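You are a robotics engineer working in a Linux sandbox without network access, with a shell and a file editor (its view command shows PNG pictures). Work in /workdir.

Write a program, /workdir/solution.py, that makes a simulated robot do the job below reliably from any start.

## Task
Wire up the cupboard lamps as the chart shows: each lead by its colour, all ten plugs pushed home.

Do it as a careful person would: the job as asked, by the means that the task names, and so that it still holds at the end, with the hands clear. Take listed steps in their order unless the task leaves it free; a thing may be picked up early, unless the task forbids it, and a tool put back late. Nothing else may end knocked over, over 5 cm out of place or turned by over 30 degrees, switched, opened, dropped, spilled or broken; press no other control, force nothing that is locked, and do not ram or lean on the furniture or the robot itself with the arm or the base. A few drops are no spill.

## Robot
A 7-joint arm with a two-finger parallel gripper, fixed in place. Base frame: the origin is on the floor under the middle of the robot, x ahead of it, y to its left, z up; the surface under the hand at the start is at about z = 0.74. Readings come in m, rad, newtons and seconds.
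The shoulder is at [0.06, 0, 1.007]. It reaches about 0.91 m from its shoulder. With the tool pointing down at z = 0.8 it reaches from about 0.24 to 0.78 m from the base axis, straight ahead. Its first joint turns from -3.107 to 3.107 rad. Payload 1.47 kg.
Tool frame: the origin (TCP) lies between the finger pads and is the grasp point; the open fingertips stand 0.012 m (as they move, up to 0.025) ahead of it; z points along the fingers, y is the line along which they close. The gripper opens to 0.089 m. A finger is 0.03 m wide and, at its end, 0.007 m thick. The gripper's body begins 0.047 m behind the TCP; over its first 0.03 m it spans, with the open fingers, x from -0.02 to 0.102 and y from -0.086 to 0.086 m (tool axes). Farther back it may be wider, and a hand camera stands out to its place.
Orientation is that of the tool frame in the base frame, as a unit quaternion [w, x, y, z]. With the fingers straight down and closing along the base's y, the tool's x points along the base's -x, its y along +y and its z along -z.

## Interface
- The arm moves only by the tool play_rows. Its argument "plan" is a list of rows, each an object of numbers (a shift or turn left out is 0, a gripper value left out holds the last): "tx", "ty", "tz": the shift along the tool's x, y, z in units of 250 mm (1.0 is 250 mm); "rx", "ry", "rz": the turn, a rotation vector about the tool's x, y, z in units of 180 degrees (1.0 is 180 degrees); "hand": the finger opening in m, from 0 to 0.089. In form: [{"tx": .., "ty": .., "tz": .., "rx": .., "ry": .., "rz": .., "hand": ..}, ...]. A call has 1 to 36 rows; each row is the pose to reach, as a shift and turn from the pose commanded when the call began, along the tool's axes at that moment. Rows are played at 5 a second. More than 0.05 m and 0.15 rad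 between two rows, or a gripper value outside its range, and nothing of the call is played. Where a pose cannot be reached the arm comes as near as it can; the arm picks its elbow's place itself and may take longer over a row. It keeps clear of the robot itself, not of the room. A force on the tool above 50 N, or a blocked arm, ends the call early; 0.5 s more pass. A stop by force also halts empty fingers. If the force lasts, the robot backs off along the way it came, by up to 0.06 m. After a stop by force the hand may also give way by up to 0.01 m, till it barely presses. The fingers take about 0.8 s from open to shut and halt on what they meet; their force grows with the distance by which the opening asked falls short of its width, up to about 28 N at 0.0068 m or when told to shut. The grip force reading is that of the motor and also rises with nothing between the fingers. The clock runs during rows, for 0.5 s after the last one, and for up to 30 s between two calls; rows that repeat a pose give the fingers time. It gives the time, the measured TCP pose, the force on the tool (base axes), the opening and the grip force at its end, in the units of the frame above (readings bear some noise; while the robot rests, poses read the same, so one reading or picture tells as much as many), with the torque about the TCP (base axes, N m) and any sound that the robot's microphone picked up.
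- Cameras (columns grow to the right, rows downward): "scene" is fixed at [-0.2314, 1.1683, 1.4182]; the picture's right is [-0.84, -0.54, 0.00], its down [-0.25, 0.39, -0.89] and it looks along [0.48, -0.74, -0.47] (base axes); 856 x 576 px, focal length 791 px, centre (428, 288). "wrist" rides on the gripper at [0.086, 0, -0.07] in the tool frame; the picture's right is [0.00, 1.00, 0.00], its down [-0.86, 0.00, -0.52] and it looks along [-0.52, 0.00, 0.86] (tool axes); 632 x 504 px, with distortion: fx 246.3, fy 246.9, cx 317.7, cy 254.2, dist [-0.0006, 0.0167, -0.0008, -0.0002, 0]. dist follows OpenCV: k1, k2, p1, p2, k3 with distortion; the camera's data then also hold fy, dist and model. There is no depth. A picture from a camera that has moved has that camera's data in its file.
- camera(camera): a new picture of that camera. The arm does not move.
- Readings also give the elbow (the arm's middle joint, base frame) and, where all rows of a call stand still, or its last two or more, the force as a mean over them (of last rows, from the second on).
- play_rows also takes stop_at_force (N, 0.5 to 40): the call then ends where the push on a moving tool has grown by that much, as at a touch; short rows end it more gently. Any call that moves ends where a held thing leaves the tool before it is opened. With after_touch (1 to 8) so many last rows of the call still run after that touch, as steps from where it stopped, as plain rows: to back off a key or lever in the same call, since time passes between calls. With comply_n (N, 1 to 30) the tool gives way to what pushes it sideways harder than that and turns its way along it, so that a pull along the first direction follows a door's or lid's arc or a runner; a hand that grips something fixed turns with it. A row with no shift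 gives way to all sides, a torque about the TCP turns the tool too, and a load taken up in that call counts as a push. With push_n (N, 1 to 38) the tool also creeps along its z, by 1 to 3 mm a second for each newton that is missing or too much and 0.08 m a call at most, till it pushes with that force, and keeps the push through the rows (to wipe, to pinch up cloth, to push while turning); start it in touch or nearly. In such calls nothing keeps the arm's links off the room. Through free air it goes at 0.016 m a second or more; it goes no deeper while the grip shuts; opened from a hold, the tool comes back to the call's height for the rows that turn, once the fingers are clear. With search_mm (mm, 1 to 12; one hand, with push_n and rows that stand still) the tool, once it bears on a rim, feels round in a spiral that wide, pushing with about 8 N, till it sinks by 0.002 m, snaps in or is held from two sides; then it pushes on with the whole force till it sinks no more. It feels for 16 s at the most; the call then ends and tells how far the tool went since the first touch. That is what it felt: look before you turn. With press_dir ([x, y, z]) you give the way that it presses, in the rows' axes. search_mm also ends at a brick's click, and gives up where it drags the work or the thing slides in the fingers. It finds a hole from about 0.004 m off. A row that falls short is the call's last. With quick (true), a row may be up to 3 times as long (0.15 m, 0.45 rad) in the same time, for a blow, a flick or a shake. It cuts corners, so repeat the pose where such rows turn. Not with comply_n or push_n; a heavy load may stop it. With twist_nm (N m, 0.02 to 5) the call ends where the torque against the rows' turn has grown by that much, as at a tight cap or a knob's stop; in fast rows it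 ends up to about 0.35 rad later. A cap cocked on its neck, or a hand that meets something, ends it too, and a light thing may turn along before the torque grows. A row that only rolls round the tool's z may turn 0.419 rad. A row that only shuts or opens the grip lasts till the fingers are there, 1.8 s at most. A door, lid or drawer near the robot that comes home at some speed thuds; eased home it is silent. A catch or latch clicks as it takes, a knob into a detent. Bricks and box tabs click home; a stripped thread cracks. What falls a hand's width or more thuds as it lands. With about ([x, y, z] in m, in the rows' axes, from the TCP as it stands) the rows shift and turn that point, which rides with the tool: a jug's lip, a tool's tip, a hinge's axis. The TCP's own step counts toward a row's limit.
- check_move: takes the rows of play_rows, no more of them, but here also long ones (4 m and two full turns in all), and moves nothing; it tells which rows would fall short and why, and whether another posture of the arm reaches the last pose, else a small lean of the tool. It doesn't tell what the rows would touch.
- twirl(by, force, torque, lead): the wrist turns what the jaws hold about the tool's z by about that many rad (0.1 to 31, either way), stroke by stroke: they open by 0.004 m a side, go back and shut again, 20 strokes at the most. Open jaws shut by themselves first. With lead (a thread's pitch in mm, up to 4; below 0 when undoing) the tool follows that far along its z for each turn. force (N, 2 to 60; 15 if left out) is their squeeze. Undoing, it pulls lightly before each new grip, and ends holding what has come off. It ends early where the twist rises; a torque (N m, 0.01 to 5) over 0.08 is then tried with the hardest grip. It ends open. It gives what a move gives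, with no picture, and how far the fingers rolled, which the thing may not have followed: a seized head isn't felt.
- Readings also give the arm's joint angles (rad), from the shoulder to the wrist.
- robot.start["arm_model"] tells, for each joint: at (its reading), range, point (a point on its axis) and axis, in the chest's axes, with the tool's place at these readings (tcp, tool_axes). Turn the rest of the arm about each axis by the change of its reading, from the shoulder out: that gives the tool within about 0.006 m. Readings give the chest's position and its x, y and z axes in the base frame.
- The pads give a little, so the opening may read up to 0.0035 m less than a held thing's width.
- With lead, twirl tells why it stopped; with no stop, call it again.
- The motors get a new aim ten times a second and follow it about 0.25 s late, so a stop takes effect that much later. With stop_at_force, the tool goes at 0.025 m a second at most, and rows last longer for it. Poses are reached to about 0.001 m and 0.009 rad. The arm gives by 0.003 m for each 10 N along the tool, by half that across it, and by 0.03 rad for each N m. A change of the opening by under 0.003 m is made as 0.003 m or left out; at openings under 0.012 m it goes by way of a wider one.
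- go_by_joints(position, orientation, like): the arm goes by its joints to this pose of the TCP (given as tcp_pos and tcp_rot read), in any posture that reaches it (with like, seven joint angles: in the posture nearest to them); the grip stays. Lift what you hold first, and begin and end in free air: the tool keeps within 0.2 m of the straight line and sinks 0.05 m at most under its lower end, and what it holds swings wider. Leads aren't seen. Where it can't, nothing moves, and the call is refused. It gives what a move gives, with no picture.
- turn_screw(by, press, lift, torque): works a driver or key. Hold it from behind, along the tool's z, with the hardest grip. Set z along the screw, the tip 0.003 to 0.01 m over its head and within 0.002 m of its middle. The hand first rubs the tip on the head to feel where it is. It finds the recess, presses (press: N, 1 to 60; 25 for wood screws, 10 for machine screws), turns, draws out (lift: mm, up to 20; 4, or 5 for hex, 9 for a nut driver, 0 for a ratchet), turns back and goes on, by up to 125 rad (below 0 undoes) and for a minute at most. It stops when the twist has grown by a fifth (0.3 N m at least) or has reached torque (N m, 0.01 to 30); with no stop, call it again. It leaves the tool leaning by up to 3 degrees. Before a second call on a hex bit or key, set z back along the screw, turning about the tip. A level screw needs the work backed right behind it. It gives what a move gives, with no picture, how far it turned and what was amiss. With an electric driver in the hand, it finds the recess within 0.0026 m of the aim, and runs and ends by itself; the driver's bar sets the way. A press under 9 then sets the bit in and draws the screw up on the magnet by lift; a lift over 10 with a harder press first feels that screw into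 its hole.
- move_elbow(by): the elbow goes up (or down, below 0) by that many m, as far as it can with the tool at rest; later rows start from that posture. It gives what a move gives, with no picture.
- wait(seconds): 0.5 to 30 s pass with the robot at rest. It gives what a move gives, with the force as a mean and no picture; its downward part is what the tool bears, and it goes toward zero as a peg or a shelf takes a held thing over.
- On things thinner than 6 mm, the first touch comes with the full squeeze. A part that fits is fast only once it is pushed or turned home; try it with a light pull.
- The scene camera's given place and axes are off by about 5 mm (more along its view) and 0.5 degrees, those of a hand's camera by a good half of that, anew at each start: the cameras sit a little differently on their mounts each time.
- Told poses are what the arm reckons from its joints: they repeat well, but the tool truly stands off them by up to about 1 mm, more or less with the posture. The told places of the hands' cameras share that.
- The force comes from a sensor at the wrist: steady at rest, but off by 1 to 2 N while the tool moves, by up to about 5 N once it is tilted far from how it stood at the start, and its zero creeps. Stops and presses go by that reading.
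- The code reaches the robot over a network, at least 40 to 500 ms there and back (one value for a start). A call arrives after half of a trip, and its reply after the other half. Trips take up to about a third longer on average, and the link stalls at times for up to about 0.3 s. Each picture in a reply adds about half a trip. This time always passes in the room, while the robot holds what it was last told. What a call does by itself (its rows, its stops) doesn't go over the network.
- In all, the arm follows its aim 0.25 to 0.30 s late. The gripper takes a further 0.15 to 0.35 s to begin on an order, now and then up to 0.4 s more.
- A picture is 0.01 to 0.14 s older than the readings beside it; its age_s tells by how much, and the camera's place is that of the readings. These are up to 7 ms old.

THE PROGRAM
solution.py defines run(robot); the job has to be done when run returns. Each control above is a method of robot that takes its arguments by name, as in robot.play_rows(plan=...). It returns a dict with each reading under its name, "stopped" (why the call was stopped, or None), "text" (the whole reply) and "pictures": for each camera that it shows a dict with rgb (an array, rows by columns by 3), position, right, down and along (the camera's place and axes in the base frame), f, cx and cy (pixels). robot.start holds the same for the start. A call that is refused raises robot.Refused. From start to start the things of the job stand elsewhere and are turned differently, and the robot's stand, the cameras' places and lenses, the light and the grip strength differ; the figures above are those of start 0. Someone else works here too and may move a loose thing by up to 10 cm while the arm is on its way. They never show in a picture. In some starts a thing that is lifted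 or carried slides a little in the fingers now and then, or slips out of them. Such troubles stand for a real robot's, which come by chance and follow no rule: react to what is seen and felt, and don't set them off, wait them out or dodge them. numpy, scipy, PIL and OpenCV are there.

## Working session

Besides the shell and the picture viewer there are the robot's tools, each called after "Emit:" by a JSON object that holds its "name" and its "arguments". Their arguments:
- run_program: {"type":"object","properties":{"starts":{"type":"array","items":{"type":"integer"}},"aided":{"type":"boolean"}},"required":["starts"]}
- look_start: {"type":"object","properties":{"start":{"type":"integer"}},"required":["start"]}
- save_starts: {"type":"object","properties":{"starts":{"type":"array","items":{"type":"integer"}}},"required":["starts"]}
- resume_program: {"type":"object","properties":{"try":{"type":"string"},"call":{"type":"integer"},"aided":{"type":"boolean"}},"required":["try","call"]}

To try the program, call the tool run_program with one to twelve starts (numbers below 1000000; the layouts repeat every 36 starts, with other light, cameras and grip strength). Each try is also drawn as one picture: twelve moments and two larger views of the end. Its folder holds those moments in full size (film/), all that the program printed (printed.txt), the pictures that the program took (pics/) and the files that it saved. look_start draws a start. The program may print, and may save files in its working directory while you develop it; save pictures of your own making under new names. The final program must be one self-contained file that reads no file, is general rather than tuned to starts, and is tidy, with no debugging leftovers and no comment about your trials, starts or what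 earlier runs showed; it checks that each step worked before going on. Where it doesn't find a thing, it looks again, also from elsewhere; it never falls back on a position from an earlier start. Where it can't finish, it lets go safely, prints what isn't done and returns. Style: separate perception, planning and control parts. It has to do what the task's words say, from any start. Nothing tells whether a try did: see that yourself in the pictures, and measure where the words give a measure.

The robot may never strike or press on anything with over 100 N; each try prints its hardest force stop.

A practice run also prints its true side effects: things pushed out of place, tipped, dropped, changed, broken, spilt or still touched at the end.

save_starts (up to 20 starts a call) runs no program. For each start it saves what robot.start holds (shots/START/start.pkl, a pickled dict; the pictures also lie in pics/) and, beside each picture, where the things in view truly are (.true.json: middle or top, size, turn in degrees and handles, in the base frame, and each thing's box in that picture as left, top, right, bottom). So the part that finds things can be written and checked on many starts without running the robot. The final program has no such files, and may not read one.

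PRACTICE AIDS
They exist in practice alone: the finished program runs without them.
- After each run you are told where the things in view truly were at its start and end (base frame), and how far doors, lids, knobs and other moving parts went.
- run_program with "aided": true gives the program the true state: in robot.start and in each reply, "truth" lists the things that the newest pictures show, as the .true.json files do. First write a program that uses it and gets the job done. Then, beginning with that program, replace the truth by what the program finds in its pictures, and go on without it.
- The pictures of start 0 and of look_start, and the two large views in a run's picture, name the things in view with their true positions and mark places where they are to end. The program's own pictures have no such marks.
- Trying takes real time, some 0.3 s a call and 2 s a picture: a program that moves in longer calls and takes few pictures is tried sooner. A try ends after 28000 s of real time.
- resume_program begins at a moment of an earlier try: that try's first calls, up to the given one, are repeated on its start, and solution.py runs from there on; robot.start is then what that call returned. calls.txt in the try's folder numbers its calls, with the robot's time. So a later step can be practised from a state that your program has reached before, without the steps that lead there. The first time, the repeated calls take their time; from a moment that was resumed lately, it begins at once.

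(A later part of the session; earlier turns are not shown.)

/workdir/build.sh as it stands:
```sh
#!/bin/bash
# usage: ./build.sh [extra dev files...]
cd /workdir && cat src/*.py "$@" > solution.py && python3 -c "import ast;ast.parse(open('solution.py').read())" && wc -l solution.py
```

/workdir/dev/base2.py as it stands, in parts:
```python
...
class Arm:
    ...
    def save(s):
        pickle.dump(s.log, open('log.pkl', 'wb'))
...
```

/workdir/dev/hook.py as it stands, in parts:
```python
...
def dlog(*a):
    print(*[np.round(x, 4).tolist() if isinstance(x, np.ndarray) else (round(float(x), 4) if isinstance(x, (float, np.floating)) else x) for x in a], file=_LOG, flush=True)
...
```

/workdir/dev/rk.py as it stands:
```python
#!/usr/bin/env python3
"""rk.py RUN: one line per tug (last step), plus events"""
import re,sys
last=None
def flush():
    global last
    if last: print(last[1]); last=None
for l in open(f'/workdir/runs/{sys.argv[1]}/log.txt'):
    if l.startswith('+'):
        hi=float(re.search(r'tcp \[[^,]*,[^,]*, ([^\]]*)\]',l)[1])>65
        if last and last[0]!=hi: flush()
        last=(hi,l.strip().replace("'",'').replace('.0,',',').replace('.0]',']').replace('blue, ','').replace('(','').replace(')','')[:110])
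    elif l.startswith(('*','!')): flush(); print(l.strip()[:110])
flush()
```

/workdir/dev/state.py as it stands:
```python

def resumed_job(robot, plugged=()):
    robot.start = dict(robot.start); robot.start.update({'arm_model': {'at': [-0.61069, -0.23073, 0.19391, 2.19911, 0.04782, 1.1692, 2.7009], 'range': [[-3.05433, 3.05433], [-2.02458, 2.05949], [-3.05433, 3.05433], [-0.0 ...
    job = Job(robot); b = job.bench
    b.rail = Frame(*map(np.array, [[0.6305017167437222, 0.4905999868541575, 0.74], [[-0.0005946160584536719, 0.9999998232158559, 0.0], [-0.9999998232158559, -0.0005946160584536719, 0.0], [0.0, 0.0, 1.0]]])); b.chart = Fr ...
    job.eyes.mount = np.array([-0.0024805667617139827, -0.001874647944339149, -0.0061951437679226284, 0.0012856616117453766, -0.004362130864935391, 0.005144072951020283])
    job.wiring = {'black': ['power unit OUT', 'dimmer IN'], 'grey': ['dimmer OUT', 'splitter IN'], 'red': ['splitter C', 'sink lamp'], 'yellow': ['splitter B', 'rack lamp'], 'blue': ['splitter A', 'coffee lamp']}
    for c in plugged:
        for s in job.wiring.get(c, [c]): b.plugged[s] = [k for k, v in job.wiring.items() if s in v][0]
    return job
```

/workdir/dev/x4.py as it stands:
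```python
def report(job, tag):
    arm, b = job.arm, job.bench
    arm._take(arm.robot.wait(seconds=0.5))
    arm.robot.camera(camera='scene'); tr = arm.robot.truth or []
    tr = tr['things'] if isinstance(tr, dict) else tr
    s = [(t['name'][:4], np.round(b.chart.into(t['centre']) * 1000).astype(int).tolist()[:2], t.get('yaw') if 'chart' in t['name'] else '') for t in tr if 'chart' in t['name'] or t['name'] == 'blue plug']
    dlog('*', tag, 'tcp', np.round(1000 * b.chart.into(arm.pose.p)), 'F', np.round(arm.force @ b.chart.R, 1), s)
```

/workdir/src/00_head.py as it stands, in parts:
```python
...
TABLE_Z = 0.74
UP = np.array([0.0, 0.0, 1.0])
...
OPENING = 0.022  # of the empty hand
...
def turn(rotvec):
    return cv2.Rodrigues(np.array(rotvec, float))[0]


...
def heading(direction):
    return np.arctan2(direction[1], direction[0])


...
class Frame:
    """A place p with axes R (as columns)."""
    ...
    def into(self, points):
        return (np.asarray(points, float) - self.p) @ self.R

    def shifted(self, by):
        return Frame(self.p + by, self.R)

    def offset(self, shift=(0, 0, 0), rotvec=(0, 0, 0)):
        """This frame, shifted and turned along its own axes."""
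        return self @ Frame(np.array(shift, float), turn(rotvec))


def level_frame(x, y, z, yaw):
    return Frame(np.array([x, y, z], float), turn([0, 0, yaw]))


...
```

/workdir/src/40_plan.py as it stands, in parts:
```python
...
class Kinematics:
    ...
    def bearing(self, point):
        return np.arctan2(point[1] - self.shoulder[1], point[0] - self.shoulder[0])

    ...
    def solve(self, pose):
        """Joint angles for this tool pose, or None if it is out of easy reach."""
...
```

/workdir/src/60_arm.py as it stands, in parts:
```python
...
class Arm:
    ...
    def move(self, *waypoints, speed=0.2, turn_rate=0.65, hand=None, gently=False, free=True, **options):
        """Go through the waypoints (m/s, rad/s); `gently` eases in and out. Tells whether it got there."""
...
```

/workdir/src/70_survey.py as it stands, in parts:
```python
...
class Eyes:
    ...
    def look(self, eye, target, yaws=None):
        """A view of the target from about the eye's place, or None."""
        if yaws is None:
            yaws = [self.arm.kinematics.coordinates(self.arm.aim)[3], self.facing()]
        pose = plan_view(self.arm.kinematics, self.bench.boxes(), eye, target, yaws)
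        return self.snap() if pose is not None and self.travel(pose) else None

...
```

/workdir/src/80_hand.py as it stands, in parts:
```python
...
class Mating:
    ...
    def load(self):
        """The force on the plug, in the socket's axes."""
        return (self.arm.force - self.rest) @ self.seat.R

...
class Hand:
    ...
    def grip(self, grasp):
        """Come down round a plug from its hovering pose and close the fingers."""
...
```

```bash
cd /workdir && for r in 039_start68 049_start68 039_start41 040_start60; do echo "== $r"; python3 dev/rk.py $r | sed -e 's/^+ tcp //; s/wiri, //; s/ shift//; s/, /,/g' | cut -c1-80 | awk '/^[*!]/ {print; n=0; next} {n++; if (n%6==1 || n%6==2) print}' | head -24; done; grep -o "#[0-9]* play.*w [0-9.]*" runs/040_start41/log.txt | grep -E "w 0.00" | head -8 | cut -c1-170
```

```text
== 039_start68
* pinch blue 0.135 chart [0.6825,0.3229,0.74] -98.9888
[203,-5,92] w 0.0028 0.0233 [[56,-20],[396,82],[29,98]]
[22,-39,44] w 0.0024 -0.0184 [[-140,-14],[370,91],[-14,90]]
[258,-5,92] w 0.0012 0.0171 [[109,-10],[351,79],[23,99]]
[22,-39,44] w 0.0012 -0.0163 [[-141,-19],[362,94],[-10,95]]
* rock True
* pinch blue 0.161 chart [0.6881,0.3462,0.74] -103.4888
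[241,-5,106] w 0.002 0.0509 [[120,-11],[389,119],[59,98]]
[32,-41,42] w 0.002 0.0063 [[-113,-19],[369,121],[11,86]]
[284,-5,106] w 0.002 0.0436 [[162,-7],[381,112],[51,100]]
[22,-41,43] w 0.002 0.0032 [[-122,-13],[364,114],[10,92]]
* rock True
* pinch blue 0.176 chart [0.6852,0.3426,0.74] -106.9888
! step  SETBACK the fingers did not close on the cord
* pinch blue 0.177 chart [0.6853,0.3429,0.74] -106.9888
! step  SETBACK the pinched cord is out of reach
* pinch blue 0.175 chart [0.685,0.3425,0.74] -106.9888
! step  SETBACK the pinched cord is out of reach
* pinch blue 0.176 chart [0.6849,0.3428,0.74] -106.9888
! step  SETBACK the pinched cord is out of reach
* pinch blue 0.176 chart [0.6851,0.3424,0.74] -106.9888
! step  SETBACK the pinched cord is out of reach
== 049_start68
* pinch blue 0.135 chart [0.6821,0.3241,0.74] -99.0086
[175,-5,85] w 0.0028 0.033 [[52,-27],[399,82],[36,100]]
[24,-36,44] w 0.0028 -0.017 [[-140,-36],[372,90],[-12,89]]
[219,-5,85] w 0.0024 0.017 [[94,-13],[358,73],[22,98]]
[13,-36,43] w 0.0024 -0.021 [[-151,-48],[352,87],[-14,95]]
[252,-5,85] w 0.002 0.022 [[128,-9],[352,82],[30,102]]
[14,-36,43] w 0.002 -0.019 [[-151,-42],[345,96],[-9,99]]
! step  SETBACK the pinched cord could not be moved
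* pinch blue None chart [0.6922,0.3462,0.74] -105.0086
[342,122,120] w 0.0128 0.009 [[95,-15],[348,124],[19,109]]
! step  SETBACK the chart still holds the cord
* pinch blue None chart [0.6994,0.3238,0.74] -101.0086
[117,-40,331] w 0.0128 -0.007 [[105,-37],[323,83],[-3,89]]
! step  SETBACK the chart still holds the cord
* pinch blue None chart [0.6863,0.346,0.74] -106.0086
[328,126,118] w 0.0128 0.01 [[94,0],[333,129],[18,112]]
! step  SETBACK the chart still holds the cord
* pinch blue None chart [0.6952,0.3235,0.74] -102.0086
[333,100,106] w 0.0132 0.008 [[73,-20],[339,103],[16,106]]
! step  SETBACK the chart still holds the cord
* pinch blue None chart [0.701,0.3051,0.74] -99.0086
[98,-43,334] w 0.0128 -0.007 [[87,-42],[318,70],[-2,101]]
! step  SETBACK the chart still holds the cord
* pinch blue None chart [0.6902,0.3274,0.74] -103.0086
== 039_start41
* pinch blue 0.184 chart [0.8487,0.2587,0.74] -100.041
[275,-8,93] w 0.0012 0.018 [[-13,-70],[329,56],[24,97]]
[58,-42,43] w 0.0007 -0.025 [[-138,-131],[259,57],[-24,92]]
! step  SETBACK the pinched cord could not be moved
* pinch blue 0.192 chart [0.848,0.2242,0.74] -98.041
! step  SETBACK the pinched cord is out of reach
* pinch blue 0.192 chart [0.8477,0.2245,0.74] -98.041
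! step  SETBACK the pinched cord is out of reach
* pinch blue 0.192 chart [0.8478,0.2245,0.74] -98.041
! step  SETBACK the pinched cord is out of reach
* pinch blue 0.193 chart [0.8478,0.2245,0.74] -98.041
! step  SETBACK the pinched cord is out of reach
* pinch blue 0.192 chart [0.8476,0.2244,0.74] -98.041
! step  SETBACK the pinched cord is out of reach
* pinch blue 0.192 chart [0.8477,0.2243,0.74] -98.041
! step  SETBACK the pinched cord is out of reach
== 040_start60
* pinch blue -0.2 chart [0.6667,0.2029,0.74] -84.5655
[-39,-35,45] w 0.0026 0.0215 [[-202,-22],[16,92]]
[-483,-12,188] w 0.0013 0.0183 [[-538,-11]]
* rock True
* pinch blue None chart [0.665,0.1811,0.74] -81.5655
! step  SETBACK no plug that can be taken is in sight
* pinch blue None chart [0.665,0.181,0.74] -81.5655
! step  SETBACK no plug that can be taken is in sight
* pinch blue None chart [0.665,0.1811,0.74] -81.5655
! step  SETBACK no plug that can be taken is in sight
* pinch blue None chart [0.6651,0.1811,0.74] -81.5655
! step  SETBACK no plug that can be taken is in sight
* pinch blue None chart [0.6651,0.1812,0.74] -81.5655
! step  SETBACK no plug that can be taken is in sight
* pinch blue None chart [0.665,0.1813,0.74] -81.5655
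! step  SETBACK no plug that can be taken is in sight
#60 play 2  t 108.4 [0.7903, 0.1711, 0.7666] ypr [-75.8, -0.1, 13.6] F [0.5, 0.2, 0.1] w 0.0012
#61 play 1  t 109.5 [0.7904, 0.1711, 0.7667] ypr [-75.8, -0.1, 13.6] F [0.6, 0.3, 0.2] w 0.0012
#62 play 6  t 111.5 [0.7869, 0.1703, 0.7857] ypr [-75.8, -0.2, 13.6] F [0.5, -0.3, -0.8] w 0.0007
#63 play 8 {'stop_at_force': 12.0} t 113.9 [0.7602, 0.1559, 0.7853] ypr [-100.0, 0.1, -0.3] F [0.3, 0.2, -0.1] w 0.0007
#64 play 8 {'stop_at_force': 3} t 116.4 [0.7599, 0.1563, 0.7682] ypr [-100.0, 0.1, -0.3] F [-0.4, 0.2, 1.3] w 0.0007 q [0.3, 1.2, -0.1, 0.7, 0.1, 1.2, 1.9] ["stopped in r
#66 play 2  t 119.1 [0.7602, 0.1567, 0.7677] ypr [-99.8, 0.3, -0.4] F [-1.8, 0.1, 4.3] w 0.0007
#67 play 1  t 120.2 [0.7602, 0.1567, 0.7677] ypr [-99.8, 0.3, -0.4] F [-1.9, 0.1, 4.3] w 0.0007
#68 play 6  t 122.2 [0.76, 0.156, 0.7845] ypr [-100.0, 0.1, -0.3] F [0.2, -0.3, -0.2] w 0.0007
```

```bash
cd /workdir && python3 - <<'E'
import ast
s=open('runs/040_start41/solution.py').read(); t=ast.parse(s)
for n in ast.walk(t):
    if isinstance(n,ast.ClassDef) and n.name=='Hand':
        for f in n.body:
            if isinstance(f,ast.FunctionDef) and ('cord' in f.name or f.name=='rock'): print(ast.get_source_segment(s,f))
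E
for r in 040_start41 040_start68; do echo "== $r"; python3 dev/rk.py $r | sed -e 's/^+ tcp //; s/wiri, //; s/ shift//; s/, /,/g' | cut -c1-80 | head -22; done
```

```text
def pick_cord(self, tool):
        """Come down astride a cord till a finger is on the table, close the fingers and lift it."""
        arm = self.arm
        arm.move(tool, speed=0.015, stop_at_force=3, free=False)
        if np.linalg.norm(arm.pose.p - tool.p) > 0.005:
            raise Setback("the fingers met something above the cord")
        if arm.width < OPENING / 2:
            arm.grip(0.013)
        arm.move(tool, hand=0.0, free=False)
        arm.grip(0.0)
        arm.move(tool.offset((0, 0, -SKIM)), speed=0.025)
        if not arm.holding_cord():
            raise Setback("the fingers did not close on the cord")
def draw_cord(self, pose):
        if not self.arm.move(pose, speed=0.025, stop_at_force=self.SNAG):
            raise Setback("the pinched cord could not be moved")
def rock(self, rocking):
        """Tug a pinched cord both ways till the chart stays behind; tells whether it came along at all."""
        arm, eyes = self.arm, self.eyes
        eyes.travel(arm.kinematics.tool)
        at_rest = eyes.watch_chart()
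        if not eyes.travel(rocking.grasp.hover()):
            raise Setback("the pinched cord is out of reach")
        arm.move(rocking.grasp.tool.offset((0, 0, -SKIM)), speed=0.08)
        self.held = rocking.grasp.held
        self.pick_cord(rocking.grasp.tool)
        shift = drift = self.bench.chart_at_first.into(self.bench.chart.p)[0]
        slack_steps = Counter()
        for tug in [rocking.low, rocking.high] * self.MOST_STROKES + [rocking.low]:
            if arm.width < self.FULL_HOLD:
                self.draw_cord(rocking.fresh.offset((0, 0, -SKIM)))
                self.pick_cord(rocking.fresh)
            before = shift
            for step in range(slack_steps[tug.way], len(tug.poses)):
                self.draw_cord(tug.poses[step])
                seen = chart_shift(at_rest, eyes.watch_chart())
                if seen is None or abs(drift + seen) > 3 * self.SWAY:
                    raise Setback("the chart is hidden or is being dragged away")
                shift = drift + seen
                if tug.way * shift > max(self.SWAY, tug.way * before + self.SWAY / 2):
                    break
            if tug.way * (shift - before) > self.SWAY / 2:
                slack_steps[tug.way] = max(step - 2, 0)
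            elif slack_steps or tug is rocking.high:
                break
        if tug is rocking.high:
            self.draw_cord(rocking.rest)
        self.let_go()
        return bool(slack_steps)
== 040_start41
* pinch blue 0.185 chart [0.8486,0.2598,0.74] -100.0341
[69,-45,42] w 0.0005 -0.02 [[-212,-139],[283,42],[-19,90]]
! step  SETBACK the fingers did not close on the cord
* pinch blue 0.189 chart [0.8498,0.2935,0.74] -105.5341
! step  SETBACK the fingers did not close on the cord
* pinch blue 0.19 chart [0.8499,0.2935,0.74] -105.5341
! step  SETBACK the pinched cord is out of reach
* pinch blue 0.19 chart [0.8498,0.2934,0.74] -105.5341
! step  SETBACK the pinched cord is out of reach
* pinch blue 0.19 chart [0.85,0.2934,0.74] -105.5341
! step  SETBACK the pinched cord is out of reach
* pinch blue 0.19 chart [0.85,0.2935,0.74] -105.5341
! step  SETBACK the pinched cord is out of reach
* pinch blue 0.19 chart [0.8498,0.2936,0.74] -105.5341
! step  SETBACK the pinched cord is out of reach
== 040_start68
* pinch blue 0.136 chart [0.6823,0.325,0.74] -99.0011
[30,-38,45] w 0.0024 -0.0153 [[-124,-75],[383,94],[-9,91]]
[192,-5,93] w 0.0024 0.0354 [[58,-16],[383,81],[41,97]]
[19,-38,44] w 0.002 -0.0207 [[-140,-12],[365,92],[-16,85]]
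[201,-5,97] w 0.002 0.0301 [[70,-13],[372,80],[36,98]]
[19,-38,45] w 0.002 -0.0209 [[-139,-12],[366,93],[-14,90]]
[221,-5,106] w 0.002 0.0315 [[94,-11],[369,81],[38,99]]
[8,-38,44] w 0.0016 -0.0254 [[-149,-9],[355,93],[-17,91]]
[251,-5,120] w 0.0008 0.02 [[130,-24],[360,100],[29,102]]
! step  SETBACK the fingers did not close on the cord
* pinch blue 0.156 chart [0.683,0.3157,0.74] -99.5011
! step  SETBACK the fingers met something above the cord
* pinch blue 0.156 chart [0.6833,0.3159,0.74] -99.5011
! step  SETBACK the fingers met something above the cord
* pinch blue 0.157 chart [0.6839,0.3148,0.74] -99.0011
[20,-38,45] w 0.0028 -0.034 [[-161,-11],[327,110],[-29,90]]
[201,-6,87] w 0.0028 0.0205 [[44,-15],[349,103],[25,97]]
[20,-38,44] w 0.0028 -0.0269 [[-161,-9],[320,111],[-23,81]]
[210,-4,91] w 0.0028 0.0106 [[55,-10],[335,108],[17,100]]
[9,-38,45] w 0.0028 -0.0309 [[-169,3],[317,114],[-23,94]]
[231,-5,100] w 0.0028 0.016 [[78,-7],[337,115],[24,103]]
[9,-38,45] w 0.0028 -0.0295 [[-168,7],[312,117],[-20,97]]
```

```bash
cd /workdir && for r in 019_start5 020_start32; do echo == $r; grep '^\*' runs/$r/log.txt | sed -e "s/[()']//g; s/, ,/,/g; s/blue, //g; s/, /,/g; s/\.0,/,/g; s/\.0\]/]/g" | cut -c3-110; head -3 runs/$r/calls.txt; tail -1 runs/$r/calls.txt; done; tail -2 runs/017_start32/calls.txt runs/017_start5/calls.txt; python3 - <<'E'
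s=open('/workdir/runs/020_start32/solution.py').read()
i=s.find('def resumed_job'); j=s.find('def report',i)
open('/workdir/dev/state32.py','w').write('\n'+s[i:j]); print([l[:90] for l in s[i:j].split('\n')])
s=open('/workdir/runs/019_start5/solution.py').read()
i=s.find('def resumed_job'); j=s.find('def report',i)
open('/workdir/dev/state5.py','w').write('\n'+s[i:j])
E
```

```text
== 019_start5
start tcp [310,8,34] F [0.2,0.3,-0.1] [[-198,-127],[316,14],wiri,[4,95],-100]
pull tcp [313,8,34] F [0.3,0.2,0] [[-198,-127],[318,14],wiri,[4,95],-100]
pull tcp [316,8,33] F [-0,0.2,0] [[-198,-127],[321,14],wiri,[4,95],-100]
pull tcp [319,8,34] F [-1.2,0.2,-0.1] [[-197,-127],[324,14],wiri,[8,95],-100]
waited tcp [319,8,34] F [-1,0.1,-0.2] [[-197,-127],[324,14],wiri,[8,95],-100]
pull tcp [322,8,34] F [-0.9,0,-0.1] [[-195,-127],[327,14],wiri,[16,94],-99]
waited tcp [322,8,34] F [-0.5,0,-0.1] [[-195,-127],[327,14],wiri,[16,94],-99]
pull tcp [325,8,34] F [-0.9,0.3,-0.4] [[-191,-125],[330,14],wiri,[25,94],-98]
waited tcp [325,8,34] F [-0.7,0.1,-0.3] [[-191,-125],[330,14],wiri,[25,94],-98]
pull tcp [328,7,34] F [-1,0.1,-0.2] [[-187,-124],[334,13],wiri,[35,94],-97]
waited tcp [328,7,34] F [-1,0.1,-0.2] [[-187,-124],[334,13],wiri,[35,94],-97]
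wiggled tcp [331,8,34] F [-1.1,0,-0.2] [[-183,-124],[336,14],wiri,[45,92],-97]
wiggled tcp [334,8,34] F [-1.2,0.2,0.1] [[-180,-123],[339,14],wiri,[53,91],-97]
wiggled tcp [337,8,34] F [-0.9,0.3,-0.2] [[-177,-122],[342,15],wiri,[61,89],-96]
wiggled tcp [340,8,34] F [-1.1,0.2,-0.2] [[-175,-121],[345,15],wiri,[69,87],-96]
wiggled up tcp [343,8,34] F [-0.6,0.3,1.2] [[-171,-121],[350,15],wiri,[82,80],-97]
wiggled up tcp [346,8,35] F [-1.8,0.6,2.7] [[-170,-120],[352,15],wiri,[85,79],-97]
wiggled up tcp [349,7,35] F [-1.4,0.8,2.7] [[-167,-119],[355,15],wiri,[90,78],-97]
wiggled up tcp [352,8,34] F [-1.9,-0.3,2.5] [[-165,-118],[359,15],wiri,[98,76],-97]
1 1.2 s play_rows
2 5.6 s go_by_joints
3 5.7 s camera
157 290.8 s camera
== 020_start32
start tcp [-100,-80,30] F [0.4,0.4,0] [[-106,-82],[403,100],wiri,[6,95],-99]
pull tcp [-103,-80,30] F [1.4,0.2,0.3] [[-109,-82],[398,99],wiri,[2,95],-100]
pull tcp [-108,-79,30] F [0.9,0.1,0] [[-113,-82],[393,98],wiri,[-3,94],-101]
pull tcp [-111,-80,30] F [1.3,0.2,0.3] [[-117,-81],[390,97],wiri,[-7,92],-102]
pull tcp [-116,-80,31] F [1.4,0.4,0.1] [[-121,-82],[385,96],wiri,[-11,91],-103]
pull tcp [-119,-80,30] F [1,0.4,0.2] [[-124,-82],[382,96],wiri,[-14,91],-103]
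pull tcp [-120,-81,30] F [0.3,0.2,0.2] [[-126,-83],[380,95],wiri,[-17,90],-104]
pull tcp [-123,-82,31] F [0.7,0,0.4] [[-129,-84],[376,95],wiri,[-20,90],-104]
pull tcp [-123,-82,31] F [0.7,0.3,0.4] [[-129,-84],[376,95],wiri,[-20,90],-104]
pull tcp [-125,-84,30] F [0.6,0.5,0.6] [[-132,-86],[373,94],wiri,[-23,89],-105]
pull tcp [-126,-85,30] F [0.4,-0,0.6] [[-132,-87],[373,94],wiri,[-24,89],-105]
pull tcp [-128,-86,31] F [0.8,0.4,0.1] [[-133,-88],[371,93],wiri,[-26,89],-106]
pull tcp [-131,-88,30] F [1.3,0.2,0.1] [[-136,-90],[368,92],wiri,[-30,88],-106]
1 1.2 s play_rows
2 6.2 s go_by_joints
3 6.4 s camera
110 139.4 s camera
['def resumed_job(robot, plugged=()):', "    robot.start = dict(robot.start); robot.start.update({'arm_model': {'at': [0.50632, 0.0", '    job = Job(robot); b = job.bench', '    b.rail = Frame(*map(np.array, [[0.47990801888124024, 0.4914145944335138, 0.74], [[-7.5', '    job.eyes.mount = np.array([0.0009768626966578033, -0.0007039538864412705, 0.0047160919', "    job.wiring = {'black': ['power unit OUT', 'dimmer IN'], 'grey': ['dimmer OUT', 'splitt", '    for c in plugged:', '        for s in job.wiring.get(c, [c]): b.plugged[s] = [k for k, v in job.wiring.items() ', '    return job', '']tail: option used in invalid context -- 2
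```

```bash
cd /workdir && python3 - <<'E'
from PIL import Image
import numpy as np
W=Image.new('RGB',(1500,1000))
L=[('050_start367529','447',(100,100,190,160)),('019_start5','079',None),('019_start5','184',None),('020_start32','126',None)]
for i,(r,n,c) in enumerate(L):
    im=Image.open(f'runs/{r}/pics/{n}_wrist.png').convert('RGB')
    if c is None: c=(130,30,550,310) if i==3 else (130,210,550,490)
    a=(np.asarray(im.crop(c).resize((750,500),Image.BICUBIC))/255.)**0.6
    W.paste(Image.fromarray((a*255).astype('uint8')),((i%2)*750,(i//2)*500))
W.save('v/pinch4.png')
E
tail -n2 runs/017_start32/calls.txt; tail -n2 runs/017_start5/calls.txt; python3 - <<'E'
import json,glob
for f in glob.glob('/workdir/shots/5/pics/*scene*.true.json')+glob.glob('/workdir/shots/9/pics/*scene*.true.json')+glob.glob('/workdir/shots/32/pics/*scene*.true.json'):
    d=json.load(open(f)); d=d['things'] if isinstance(d,dict) else d
    print(f,[t for t in d if 'chart' in t['name']])
E
```

```text
56 81.1 s play_rows
57 82.4 s play_rows
58 85.4 s play_rows
59 86.8 s play_rows
/workdir/shots/5/pics/000_scene.true.json []
/workdir/shots/9/pics/000_scene.true.json []
/workdir/shots/32/pics/000_scene.true.json [{'name': 'wiring chart', 'centre': [0.777, 0.303, 0.873], 'size': [0.42, 0.193, 0.265], 'yaw': -99.0, 'tilt': 0, 'foot_top_z': [0.74, 1.005], 'box': [92, 133, 353, 369]}]
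```

View /workdir/v/pinch4.png

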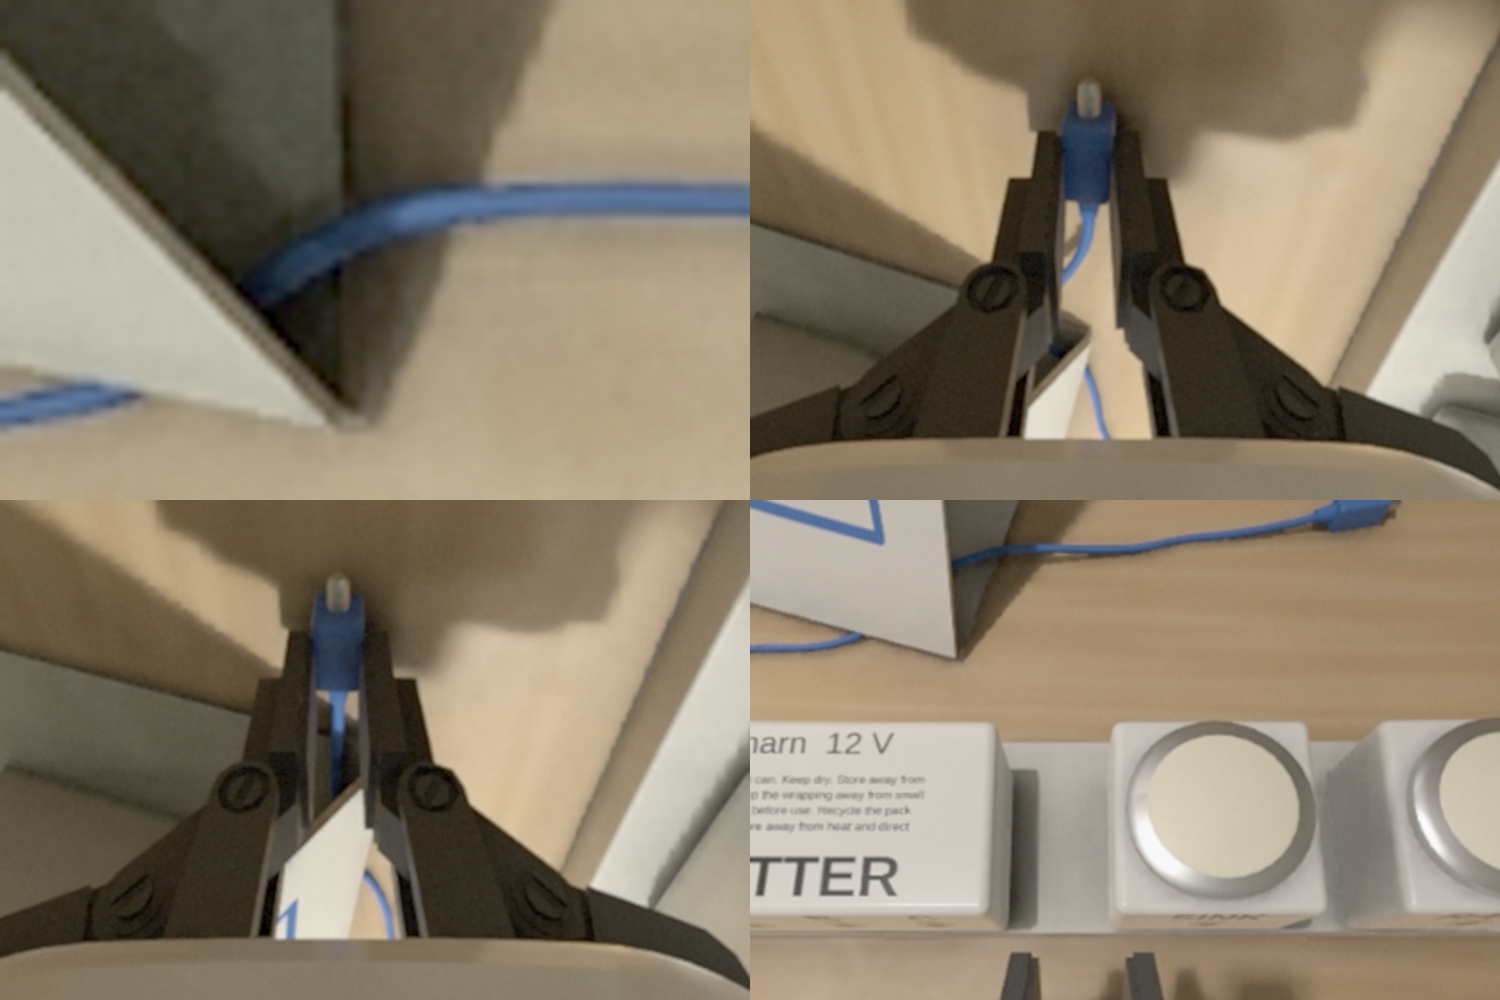

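```bash
cd /workdir && grep -E "^  #" runs/020_start32/log.txt | grep play | sed -n '6,9p' | cut -c1-330; cat > dev/z0.py <<'E'
def report(job, tag):
    arm, b = job.arm, job.bench
    arm.robot.camera(camera='scene'); tr = arm.robot.truth or []
    tr = tr['things'] if isinstance(tr, dict) else tr
    ch = [t for t in tr if 'chart' in t['name']]
    out = ''
    if ch:
        F = level_frame(*ch[0]['centre'][:2], TABLE_Z, np.radians(ch[0]['yaw'])).offset((0, -0.0965, 0))
        out = 'chart %s %s' % (np.round(1000 * b.chart.into(F.p))[:2].astype(int).tolist(), ch[0]['yaw'])
        out += ' rel plugs %s' % [np.round(1000 * F.into(t['centre']))[:2].astype(int).tolist() for t in tr if t['name'] == 'blue plug']
    dlog('*', tag, 'tcp', np.round(1000 * b.chart.into(arm.pose.p)).astype(int).tolist(), 'F', np.round(arm.force @ b.chart.R, 1), out)
E
cat > dev/z1.py <<'E'
def run(robot):
    job = resumed_job(robot); arm, hand, b = job.arm, job.hand, job.bench
    C = b.chart
    arm.move(arm.aim.shifted(UP * 0.008), speed=0.02)
    s = arm.aim
    report(job, 'start')
    for k in range(1, 26):
        pose = Frame(s.p + C.R @ [-0.004 * k, 0.0006 * k, 0], turn(UP * -0.012 * k) @ s.R)
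        arm.move(pose, speed=0.004, free=False)
        if k % 2: report(job, 'pull')
    arm.grip(OPENING); arm.move(arm.aim.offset((0, 0, -0.08)))
    job.eyes.look(C.out([0.06, -0.1, 0.2]), C.out([0.06, 0, 0]), [heading(C.R[:, 1])])
E
./build.sh dev/state32.py dev/z0.py dev/z1.py dev/hook.py
```

```text
  #19 play 7  t 101.5 [0.6246, 0.4553, 0.7704] ypr [100.3, 0.1, -0.2] F [0.3, -1.2, 0.3] w 0.0129 q [0.7, 1.4, 0.0, 0.4, -0.1, 1.4, -1.1] 
  #22 play 7  t 104.5 [0.6237, 0.457, 0.7709] ypr [100.3, 0.0, -0.3] F [0.4, -0.3, 0.5] w 0.0129 q [0.7, 1.4, 0.0, 0.3, -0.0, 1.4, -1.1] ['out of reach, approached as far as the arm can: row 5 (row 5: the arm is stretched; short by 0.003 m and 0.0 rad)']
  #26 play 7  t 108.5 [0.6236, 0.4595, 0.7706] ypr [100.3, -0.5, -0.5] F [0.6, -0.7, 0.4] w 0.0129 q [0.7, 1.4, 0.0, 0.4, -0.0, 1.4, -1.1] 
  #29 play 7  t 110.9 [0.623, 0.4597, 0.7709] ypr [100.3, -0.1, -0.5] F [0.1, -0.8, 0.2] w 0.0129 q [0.7, 1.4, 0.0, 0.4, -0.0, 1.4, -1.1] ['out of reach, approached as far as the arm can: row 2 (row 2: the arm is stretched; short by 0.003 m and 0.0 rad)']
2209 solution.py
```

```bash
cd /workdir && cat > dev/z1.py <<'E'
def run(robot):
    job = resumed_job(robot); arm, hand, b = job.arm, job.hand, job.bench
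    C = b.chart
    arm.move(arm.aim.shifted(UP * 0.015), speed=0.02)
    tip = arm.aim.out([0, 0, 0.019]); R0 = arm.aim.R
    def at(p, lean):
        R = turn(-lean * turn(UP * arm.kinematics.bearing(p))[:, 1]) @ R0
        return Frame(p - R[:, 2] * 0.019, R)
    arm.move(at(tip + C.R @ [0.006, 0, 0], 0.0), at(tip + C.R @ [0.006, 0, 0], 0.75), speed=0.02)
    dlog('* reach', [arm.kinematics.solve(at(tip + C.R @ [-0.004 * k, 0, 0], 0.75)) is not None for k in range(0, 30, 3)])
    report(job, 'start')
    for k in range(1, 26):
        arm.move(at(tip + C.R @ [-0.004 * k, 0.0004 * k, 0], 0.75), speed=0.004, free=False)
        if k % 2: report(job, 'pull')
    arm.grip(OPENING); arm.move(arm.aim.offset((0, 0, -0.08)))
    job.eyes.look(C.out([0.06, -0.1, 0.2]), C.out([0.06, 0, 0]), [heading(C.R[:, 1])])
E
./build.sh dev/state32.py dev/z0.py dev/z1.py dev/hook.py
```

```text
2213 solution.py
```

Emit:
{"name": "resume_program", "arguments": {"try": "017_start32", "call": 57, "aided": true}}

```text
start 32: the program ran to its end; ended at 159 s after 49 calls; force stops 1, the hardest at 51 N; side effects: none; picture: runs/052_start32/film.png
truly, at the start (base frame, m): black lead middle [0.407, 0.352, 0.743]; black plug middle [0.407, 0.454, 0.746], turned -89.0 degrees; black plug middle [0.406, 0.251, 0.746], turned -89.0 degrees; grey lead middle [0.365, 0.516, 0.743]; grey plug middle [0.415, 0.605, 0.746], turned -120.0 degrees; grey plug middle [0.315, 0.428, 0.746], turned -122.0 degrees; red lead middle [0.442, -0.012, 0.743]; red plug middle [0.441, 0.1, 0.746], turned -95.0 degrees; red plug middle [0.442, -0.124, 0.746], turned -91.0 degrees; yellow lead middle [0.377, 0.027, 0.743]; yellow plug middle [0.361, 0.214, 0.746], turned -170.0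 degrees; yellow plug middle [0.392, -0.159, 0.746], turned -155.0 degrees; blue lead middle [0.67, 0.177, 0.744]; blue plug middle [0.62, 0.443, 0.746], turned 65.0 degrees; blue plug middle [0.716, -0.089, 0.746], turned 124.0 degrees; wiring chart middle [0.777, 0.303, 0.873], turned -99.0 degrees
truly, at the end (base frame, m): black lead middle [0.407, 0.352, 0.743]; black plug middle [0.407, 0.454, 0.746], turned -89.0 degrees; black plug middle [0.406, 0.251, 0.746], turned -89.0 degrees; grey lead middle [0.365, 0.516, 0.743]; grey plug middle [0.415, 0.605, 0.746], turned -120.0 degrees; grey plug middle [0.315, 0.428, 0.746], turned -122.0 degrees; red lead middle [0.442, -0.012, 0.743]; red plug middle [0.441, 0.1, 0.746], turned -95.0 degrees; red plug middle [0.442, -0.124, 0.746], turned -91.0 degrees; yellow lead middle [0.377, 0.027, 0.743]; yellow plug middle [0.361, 0.214, 0.746], turned -170.0 degrees; yellow plug middle [0.392, -0.159, 0.746], turned -155.0 degrees; blue lead middle [0.637, 0.286, 0.744]; blue plug middle [0.664, 0.544, 0.746], turned 12.0 degrees; blue plug middle [0.694, 0.028, 0.746], turned 145.0 degrees; wiring chart middle [0.769, 0.416, 0.873], turned -117.0 degrees
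```

```bash
cd /workdir && grep -E '^\*|Trace|Error' runs/052_start32/log.txt | cut -c1-150; grep -E "limit" runs/052_start32/log.txt | cut -c1-260; grep -E "^  #[1-3] " runs/052_start32/log.txt | cut -c1-200; ls runs/052_start32/pics | grep wrist.png
```

```text
* reach [False, False, False, False, False, False, False, False, False, False]
* start tcp [-91, -83, 65] F [-3.5, 3.7, 28.1] chart [0, -2] -100.0 rel plugs [[-106, -75], [397, 104]]
* pull tcp [-91, -83, 64] F [0.9, 1.8, 1.9] chart [-3, -2] -101.0 rel plugs [[-102, -77], [396, 112]]
* pull tcp [-99, -74, 49] F [8.7, 12.5, 14.2] chart [-6, -3] -101.0 rel plugs [[-107, -68], [395, 112]]
* pull tcp [-107, -74, 43] F [7.3, 14.1, 7.6] chart [-15, -4] -102.0 rel plugs [[-104, -68], [396, 118]]
* pull tcp [-116, -75, 41] F [4.7, 11.9, 4.2] chart [-28, -4] -104.0 rel plugs [[-98, -72], [396, 130]]
* pull tcp [-126, -78, 40] F [4.9, 7.2, 6.2] chart [-41, -4] -106.0 rel plugs [[-92, -79], [395, 142]]
* pull tcp [-135, -80, 39] F [3.8, 5.0, 4.4] chart [-52, -5] -107.0 rel plugs [[-88, -80], [395, 147]]
* pull tcp [-143, -80, 38] F [4.2, 4.2, 3.1] chart [-64, -5] -109.0 rel plugs [[-82, -84], [394, 158]]
* pull tcp [-152, -80, 37] F [3.1, 3.3, 3.0] chart [-77, -4] -111.0 rel plugs [[-74, -87], [393, 168]]
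* pull tcp [-161, -81, 36] F [3.0, 1.4, 1.1] chart [-88, -7] -112.0 rel plugs [[-71, -85], [393, 175]]
* pull tcp [-168, -80, 36] F [2.0, 0.4, 0.1] chart [-102, -12] -114.0 rel plugs [[-64, -80], [388, 189]]
* pull tcp [-176, -79, 36] F [2.7, 0.3, 0.3] chart [-111, -15] -115.0 rel plugs [[-62, -77], [385, 196]]
* pull tcp [-185, -78, 37] F [2.3, 0.9, 0.3] chart [-123, -20] -116.0 rel plugs [[-60, -72], [383, 202]]
* pull tcp [-193, -77, 37] F [2.4, 0.0, 0.7] chart [-133, -23] -117.0 rel plugs [[-57, -69], [379, 207]]
  #4 play 36  t 92.9 [0.6167, 0.4282, 0.8042] ypr [106.7, -18.5, -37.9] F [1.6, -1.2, 1.9] w 0.0133 q [0.6, 0.7, 0.0, 1.8, -0.1, -0.2, -1.0] ['stops so far: 1, the hardest at 51 N', 'stopped in row 28: the force on the tool passed its limit at 51 N (the readin
  #1 play 5  t 84.1 [0.622, 0.4366, 0.7816] ypr [100.3, 0.2, 0.0] F [0.4, -0.7, 0.2] w 0.0133 q [0.6, 1.1, 0.1, 0.8, -0.1, 1.2, -1.1] 
  #2 play 9  t 86.5 [0.6172, 0.4285, 0.8047] ypr [105.7, -19.3, -38.6] F [4.2, 2.8, 28.1] w 0.0133 q [0.6, 0.7, 0.0, 1.9, -0.0, -0.2, -1.0] 
124_wrist.png
```

```bash
cd /workdir && cat build.sh && ./build.sh && cmp solution.py dev/bak/solution_final2.py && echo SAME && wc solution.py && python3 -m py_compile solution.py && echo COMPILES && grep -n -i -E "truth|open\(|pickle|imwrite|np\.save|np\.load|aided|debug|TODO|trial" solution.py | head -20; ls; ls dev/bak | tail -20
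```

```text
#!/bin/bash
# usage: ./build.sh [extra dev files...]
cd /workdir && cat src/*.py "$@" > solution.py && python3 -c "import ast;ast.parse(open('solution.py').read())" && wc -l solution.py
2112 solution.py
SAME
  2112  12026 101977 solution.py
COMPILES
__pycache__
build.sh
dev
pics
runs
shots
solution.py
src
start0
v
solution_final1.py
solution_final2.py
src_0040
src_0045
src_0130
src_0135
src_0320_rewrite
src_0335
src_1638
src_1815
src_1840_plugrock
src_1915
src_1930_cordgrip
src_2000_plugtugs
src_2200
src_final1
src_final2
src_pitched
```

```bash
cd /workdir && ls runs | tail -16 && for d in runs/050_* runs/051_*; do echo "=== $d"; tail -n 8 $d/printed.txt; done
```

```text
049_start41
049_start60
049_start68
050_start175107
050_start287533
050_start367529
050_start580862
050_start62037
050_start640955
051_start222753
051_start257769
051_start307275
051_start574655
051_start665051
051_start989848
052_start32
=== runs/050_start175107
Setback with grey: the plug did not go all the way into dimmer OUT.
All ten plugs are home.
=== runs/050_start287533
Setback with black: the black plug is not where it was.
All ten plugs are home.
=== runs/050_start367529
Setback with blue: the fingers did not close on the cord.
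Setback with blue: the fingers did not close on the cord.
Setback with blue: the fingers did not close on the cord.
Setback with blue: the fingers did not close on the cord.
Setback with blue: the cord does not come free of the chart.
Not done: no plug is home in splitter A, coffee lamp.
=== runs/050_start580862
All ten plugs are home.
=== runs/050_start62037
All ten plugs are home.
=== runs/050_start640955
All ten plugs are home.
=== runs/051_start222753
All ten plugs are home.
=== runs/051_start257769
All ten plugs are home.
=== runs/051_start307275
Setback with blue: the plug did not go all the way into splitter A.
All ten plugs are home.
=== runs/051_start574655
All ten plugs are home.
=== runs/051_start665051
All ten plugs are home.
=== runs/051_start989848
All ten plugs are home.
```

```bash
cd /workdir && sed -n 1,40p solution.py && echo ... && tail -n 150 solution.py
```

```text
"""Wire up the cupboard lamps: read the chart, then plug in both ends of the five leads.

Perception finds the rail, its sockets, the chart and the plugs in wrist pictures.
Planning chooses viewpoints, grasps, the order of work and where loose ends are laid.
Control moves the arm, checks each step and repeats what did not work.
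"""
from collections import Counter
from dataclasses import dataclass
from functools import cached_property, lru_cache, partial
from itertools import product

import cv2
import numpy as np
from scipy.ndimage import label, maximum_filter
from scipy.optimize import least_squares, linear_sum_assignment
from scipy.spatial.transform import Rotation

# ======================================================================================
# Dimensions of the kit (m) and geometry
# ======================================================================================

TABLE_Z = 0.74
UP = np.array([0.0, 0.0, 1.0])

# Rail frame: the origin is on the table under the first socket; x runs along the rail to the
# lamps, y into the sockets, z up.
SOCKETS = {"power unit OUT": 0.0, "dimmer IN": 0.085, "dimmer OUT": 0.135, "splitter IN": 0.22,
           "splitter A": 0.265, "splitter B": 0.30, "splitter C": 0.335,
           "sink lamp": 0.44, "rack lamp": 0.54, "coffee lamp": 0.64}
SOCKET_HEIGHT = 0.036
RAIL_SPAN, RAIL_DEPTH, RAIL_HEIGHT, CLAMP = (-0.114, 0.706), (-0.003, 0.089), 0.018, 0.022
UNIT_DEPTH = 0.072
UNITS = ((-0.085, 0.026, 0.058), (0.065, 0.155, 0.058), (0.2, 0.361, 0.058),  # from, to, top
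         (0.404, 0.476, 0.065), (0.504, 0.576, 0.065), (0.604, 0.676, 0.065))

CHART_WIDTH, CHART_LENGTH, CHART_LEAN, CHART_BASE = 0.42, 0.305, np.radians(30), 0.193

# Plug frame: the origin is in the middle of the square body; x points to the barrel's tip.
PLUG_HALF, PLUG_FRONT, PLUG_TIP, PLUG_TAIL = 0.0064, 0.014, 0.024, -0.024
LEAD_LENGTH = {"black": 0.204, "grey": 0.204, "red": 0.224, "yellow": 0.375, "blue": 0.545}
...

    def leads_to_do(self):
        """The leads that are neither done nor stuck for good; one that keeps giving trouble waits for the others."""
        rounds = {colour: self.setbacks[colour] // self.PATIENCE for colour in COLOURS
                  if not self.home.issuperset(self.wiring[colour]) and self.rockings[colour] <= self.MOST_ROCKINGS}
        return [colour for colour in rounds if rounds[colour] == min(rounds.values())]

    def step(self):
        """Look, and do the next thing; tells whether there was anything to do."""
        shift = (0.0, 0.06, -0.06)[self.in_a_row % 3]
        self.at_work = self.leads_to_do()
        self.front = self.eyes.map_front(shift)
        gaps = self.check_sockets()
        self.at_work = self.leads_to_do()
        if not self.at_work:
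            return False
        plugged = self.bench.plugged
        begun = sorted((socket for socket in plugged if plugged[socket] in self.at_work), key=self.home.__contains__)
        if begun and begun[0] not in self.home:
            self.at_work = [plugged[begun[0]]]
            mend = self.unplug if self.in_a_row % 4 == 3 else self.press_home
            mend(begun[0], gaps[begun[0]])
            return True
        loose = Counter(COLOURS * 2) - Counter(plugged.values())
        plugs = find_plugs(self.front, loose)
        chooser, plug = self.choose(plugs, self.front, most_misses=2)
        if plug is None and len(begun) < len(self.at_work):
            back = self.eyes.map_back(shift)
            behind = find_plugs(back, loose - Counter(plug.colour for plug in plugs))
            plugs += behind
            if self.free_pinched_cord(back, plugs, {plug.colour for plug in behind}):
                return True
            chooser, plug = self.choose(plugs, back, most_misses=np.inf)
        if plug is not None:
            self.plug_in(chooser, plug)
        elif begun and self.in_a_row:
            self.at_work = [plugged[begun[0]]]
            self.unplug(begun[0], gaps[begun[0]])
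        else:
            raise Setback("no plug that can be taken is in sight")
        return True

    def check_sockets(self):
        """See that the plugs are still in their sockets; returns how far each stands out."""
        gaps = {socket: socket_gap(self.front.views, self.bench, socket) for socket in self.bench.plugged}
        for socket, gap in gaps.items():
            if gap is None or gap > self.PROUD or socket not in self.home:
                gap = gaps[socket] = self.eyes.inspect_socket(socket)
            if gap is None:
                del self.bench.plugged[socket]
            if gap is None or gap > self.PROUD:
                self.home.discard(socket)
        return gaps

    def times_missed(self, plug):
        return sum(miss.colour == plug.colour and np.linalg.norm(miss.frame.p - plug.frame.p) < 0.02 for miss in self.misses)

    def choose(self, plugs, table_map, most_misses):
        """The plug to take next (or None) with the chooser that picked it."""
        candidates = [plug for plug in plugs if plug.colour in self.at_work and self.times_missed(plug) <= most_misses]
        chooser = Chooser(self.kinematics, self.bench, self.wiring, self.front, plugs)
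        return chooser, chooser.choose(candidates, table_map.taken(), self.times_missed)

    def free_pinched_cord(self, table_map, plugs, colours):
        """If the chart pinches a cord of one of these colours, work that cord loose; tells whether there was one."""
        for colour in sorted(colours.intersection(self.at_work) - self.unpinched):
            pinch = find_pinch(table_map.views, self.bench.chart, colour, plugs)
            if pinch is not None:
                self.at_work = [colour]
                self.rockings[colour] += 1
                if self.rockings[colour] > self.MOST_ROCKINGS:
                    raise Setback("the cord does not come free of the chart")
                rocking = plan_rocking(self.kinematics, self.bench, pinch)
                if rocking is None:
                    raise Setback("the pinched cord is out of reach")
                if not self.hand.rock(rocking):
                    self.unpinched.add(colour)
                return True
        return False

    def plug_in(self, chooser, plug):
        """Take a loose plug to its socket and insert it; one that won't go in is put down, to be taken afresh."""
        hand = self.hand
        self.at_work = [plug.colour]
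        self.misses.append(plug)
        watch = self.eyes.watch_chart() if self.rockings[plug.colour] else None
        hand.grip(hand.approach(plug, chooser.plugs, chooser.free_sockets(plug.colour)))
        hand.lift()
        route = chooser.route(plug, self.arm.aim, hand.held)
        if route is None:
            raise Setback("there is no way to the socket with this grip")
        if watch is None:
            hand.carry(*route.wary, careful=True)
        elif not hand.carry_past_chart(watch, *route.wary):
            self.rockings[plug.colour] += 1
            self.unpinched.discard(plug.colour)
            raise Setback("the chart still holds the cord")
        hand.carry(*route.free)
        self.misses.pop()
        self.bench.plugged[route.socket] = plug.colour
        outcome = hand.insert(route.seat)
        if outcome == "out":
            self.park(route.socket)
            raise Setback(f"the plug did not find the hole of {route.socket}")
        hand.let_go()
        if outcome == "stuck":
            raise Setback(f"the plug did not go all the way into {route.socket}")
        self.home.add(route.socket)

    def park(self, socket):
        """Lay the held plug down near the socket that it has come out of."""
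        taken = self.front.taken(but=self.bench.plugged.pop(socket))
        self.hand.put_down(plan_parking(self.kinematics, self.bench, socket, self.hand.held, taken))

    def regrip(self, socket, gap):
        """Grip the plug that is in a socket."""
        plan = plan_regrip(self.kinematics, self.bench, socket, gap)
        if plan is None or not self.eyes.travel(plan[0].hover()):
            raise Setback(f"the plug in {socket} is out of reach")
        return self.hand.grip_in_socket(*plan)

    def press_home(self, socket, gap):
        """Push home a plug that is part way in."""
        mating = self.regrip(socket, gap)
        snapped = mating.push_home()
        firm = -mating.load()[0] > 25
        mating.relax()
        self.hand.let_go()
        if not snapped:
            gap = self.eyes.inspect_socket(socket)
            if not firm or gap is None or gap > 0.002:
                raise Setback(f"the plug in {socket} did not go home")
        self.home.add(socket)

    def unplug(self, socket, gap):
        """Take a plug out again, so that its lead can be laid afresh."""
        mating = self.regrip(socket, gap)
        self.home.discard(socket)
        self.misses = [miss for miss in self.misses if miss.colour != self.bench.plugged[socket]]
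        came_out = mating.pull(Mating.MOST_PUSH)
        mating.relax()
        if not came_out:
            self.hand.let_go()
            raise Setback(f"the plug in {socket} did not come out")
        self.hand.back_off(mating.seat)
        self.park(socket)


def run(robot):
    Job(robot).run()
```

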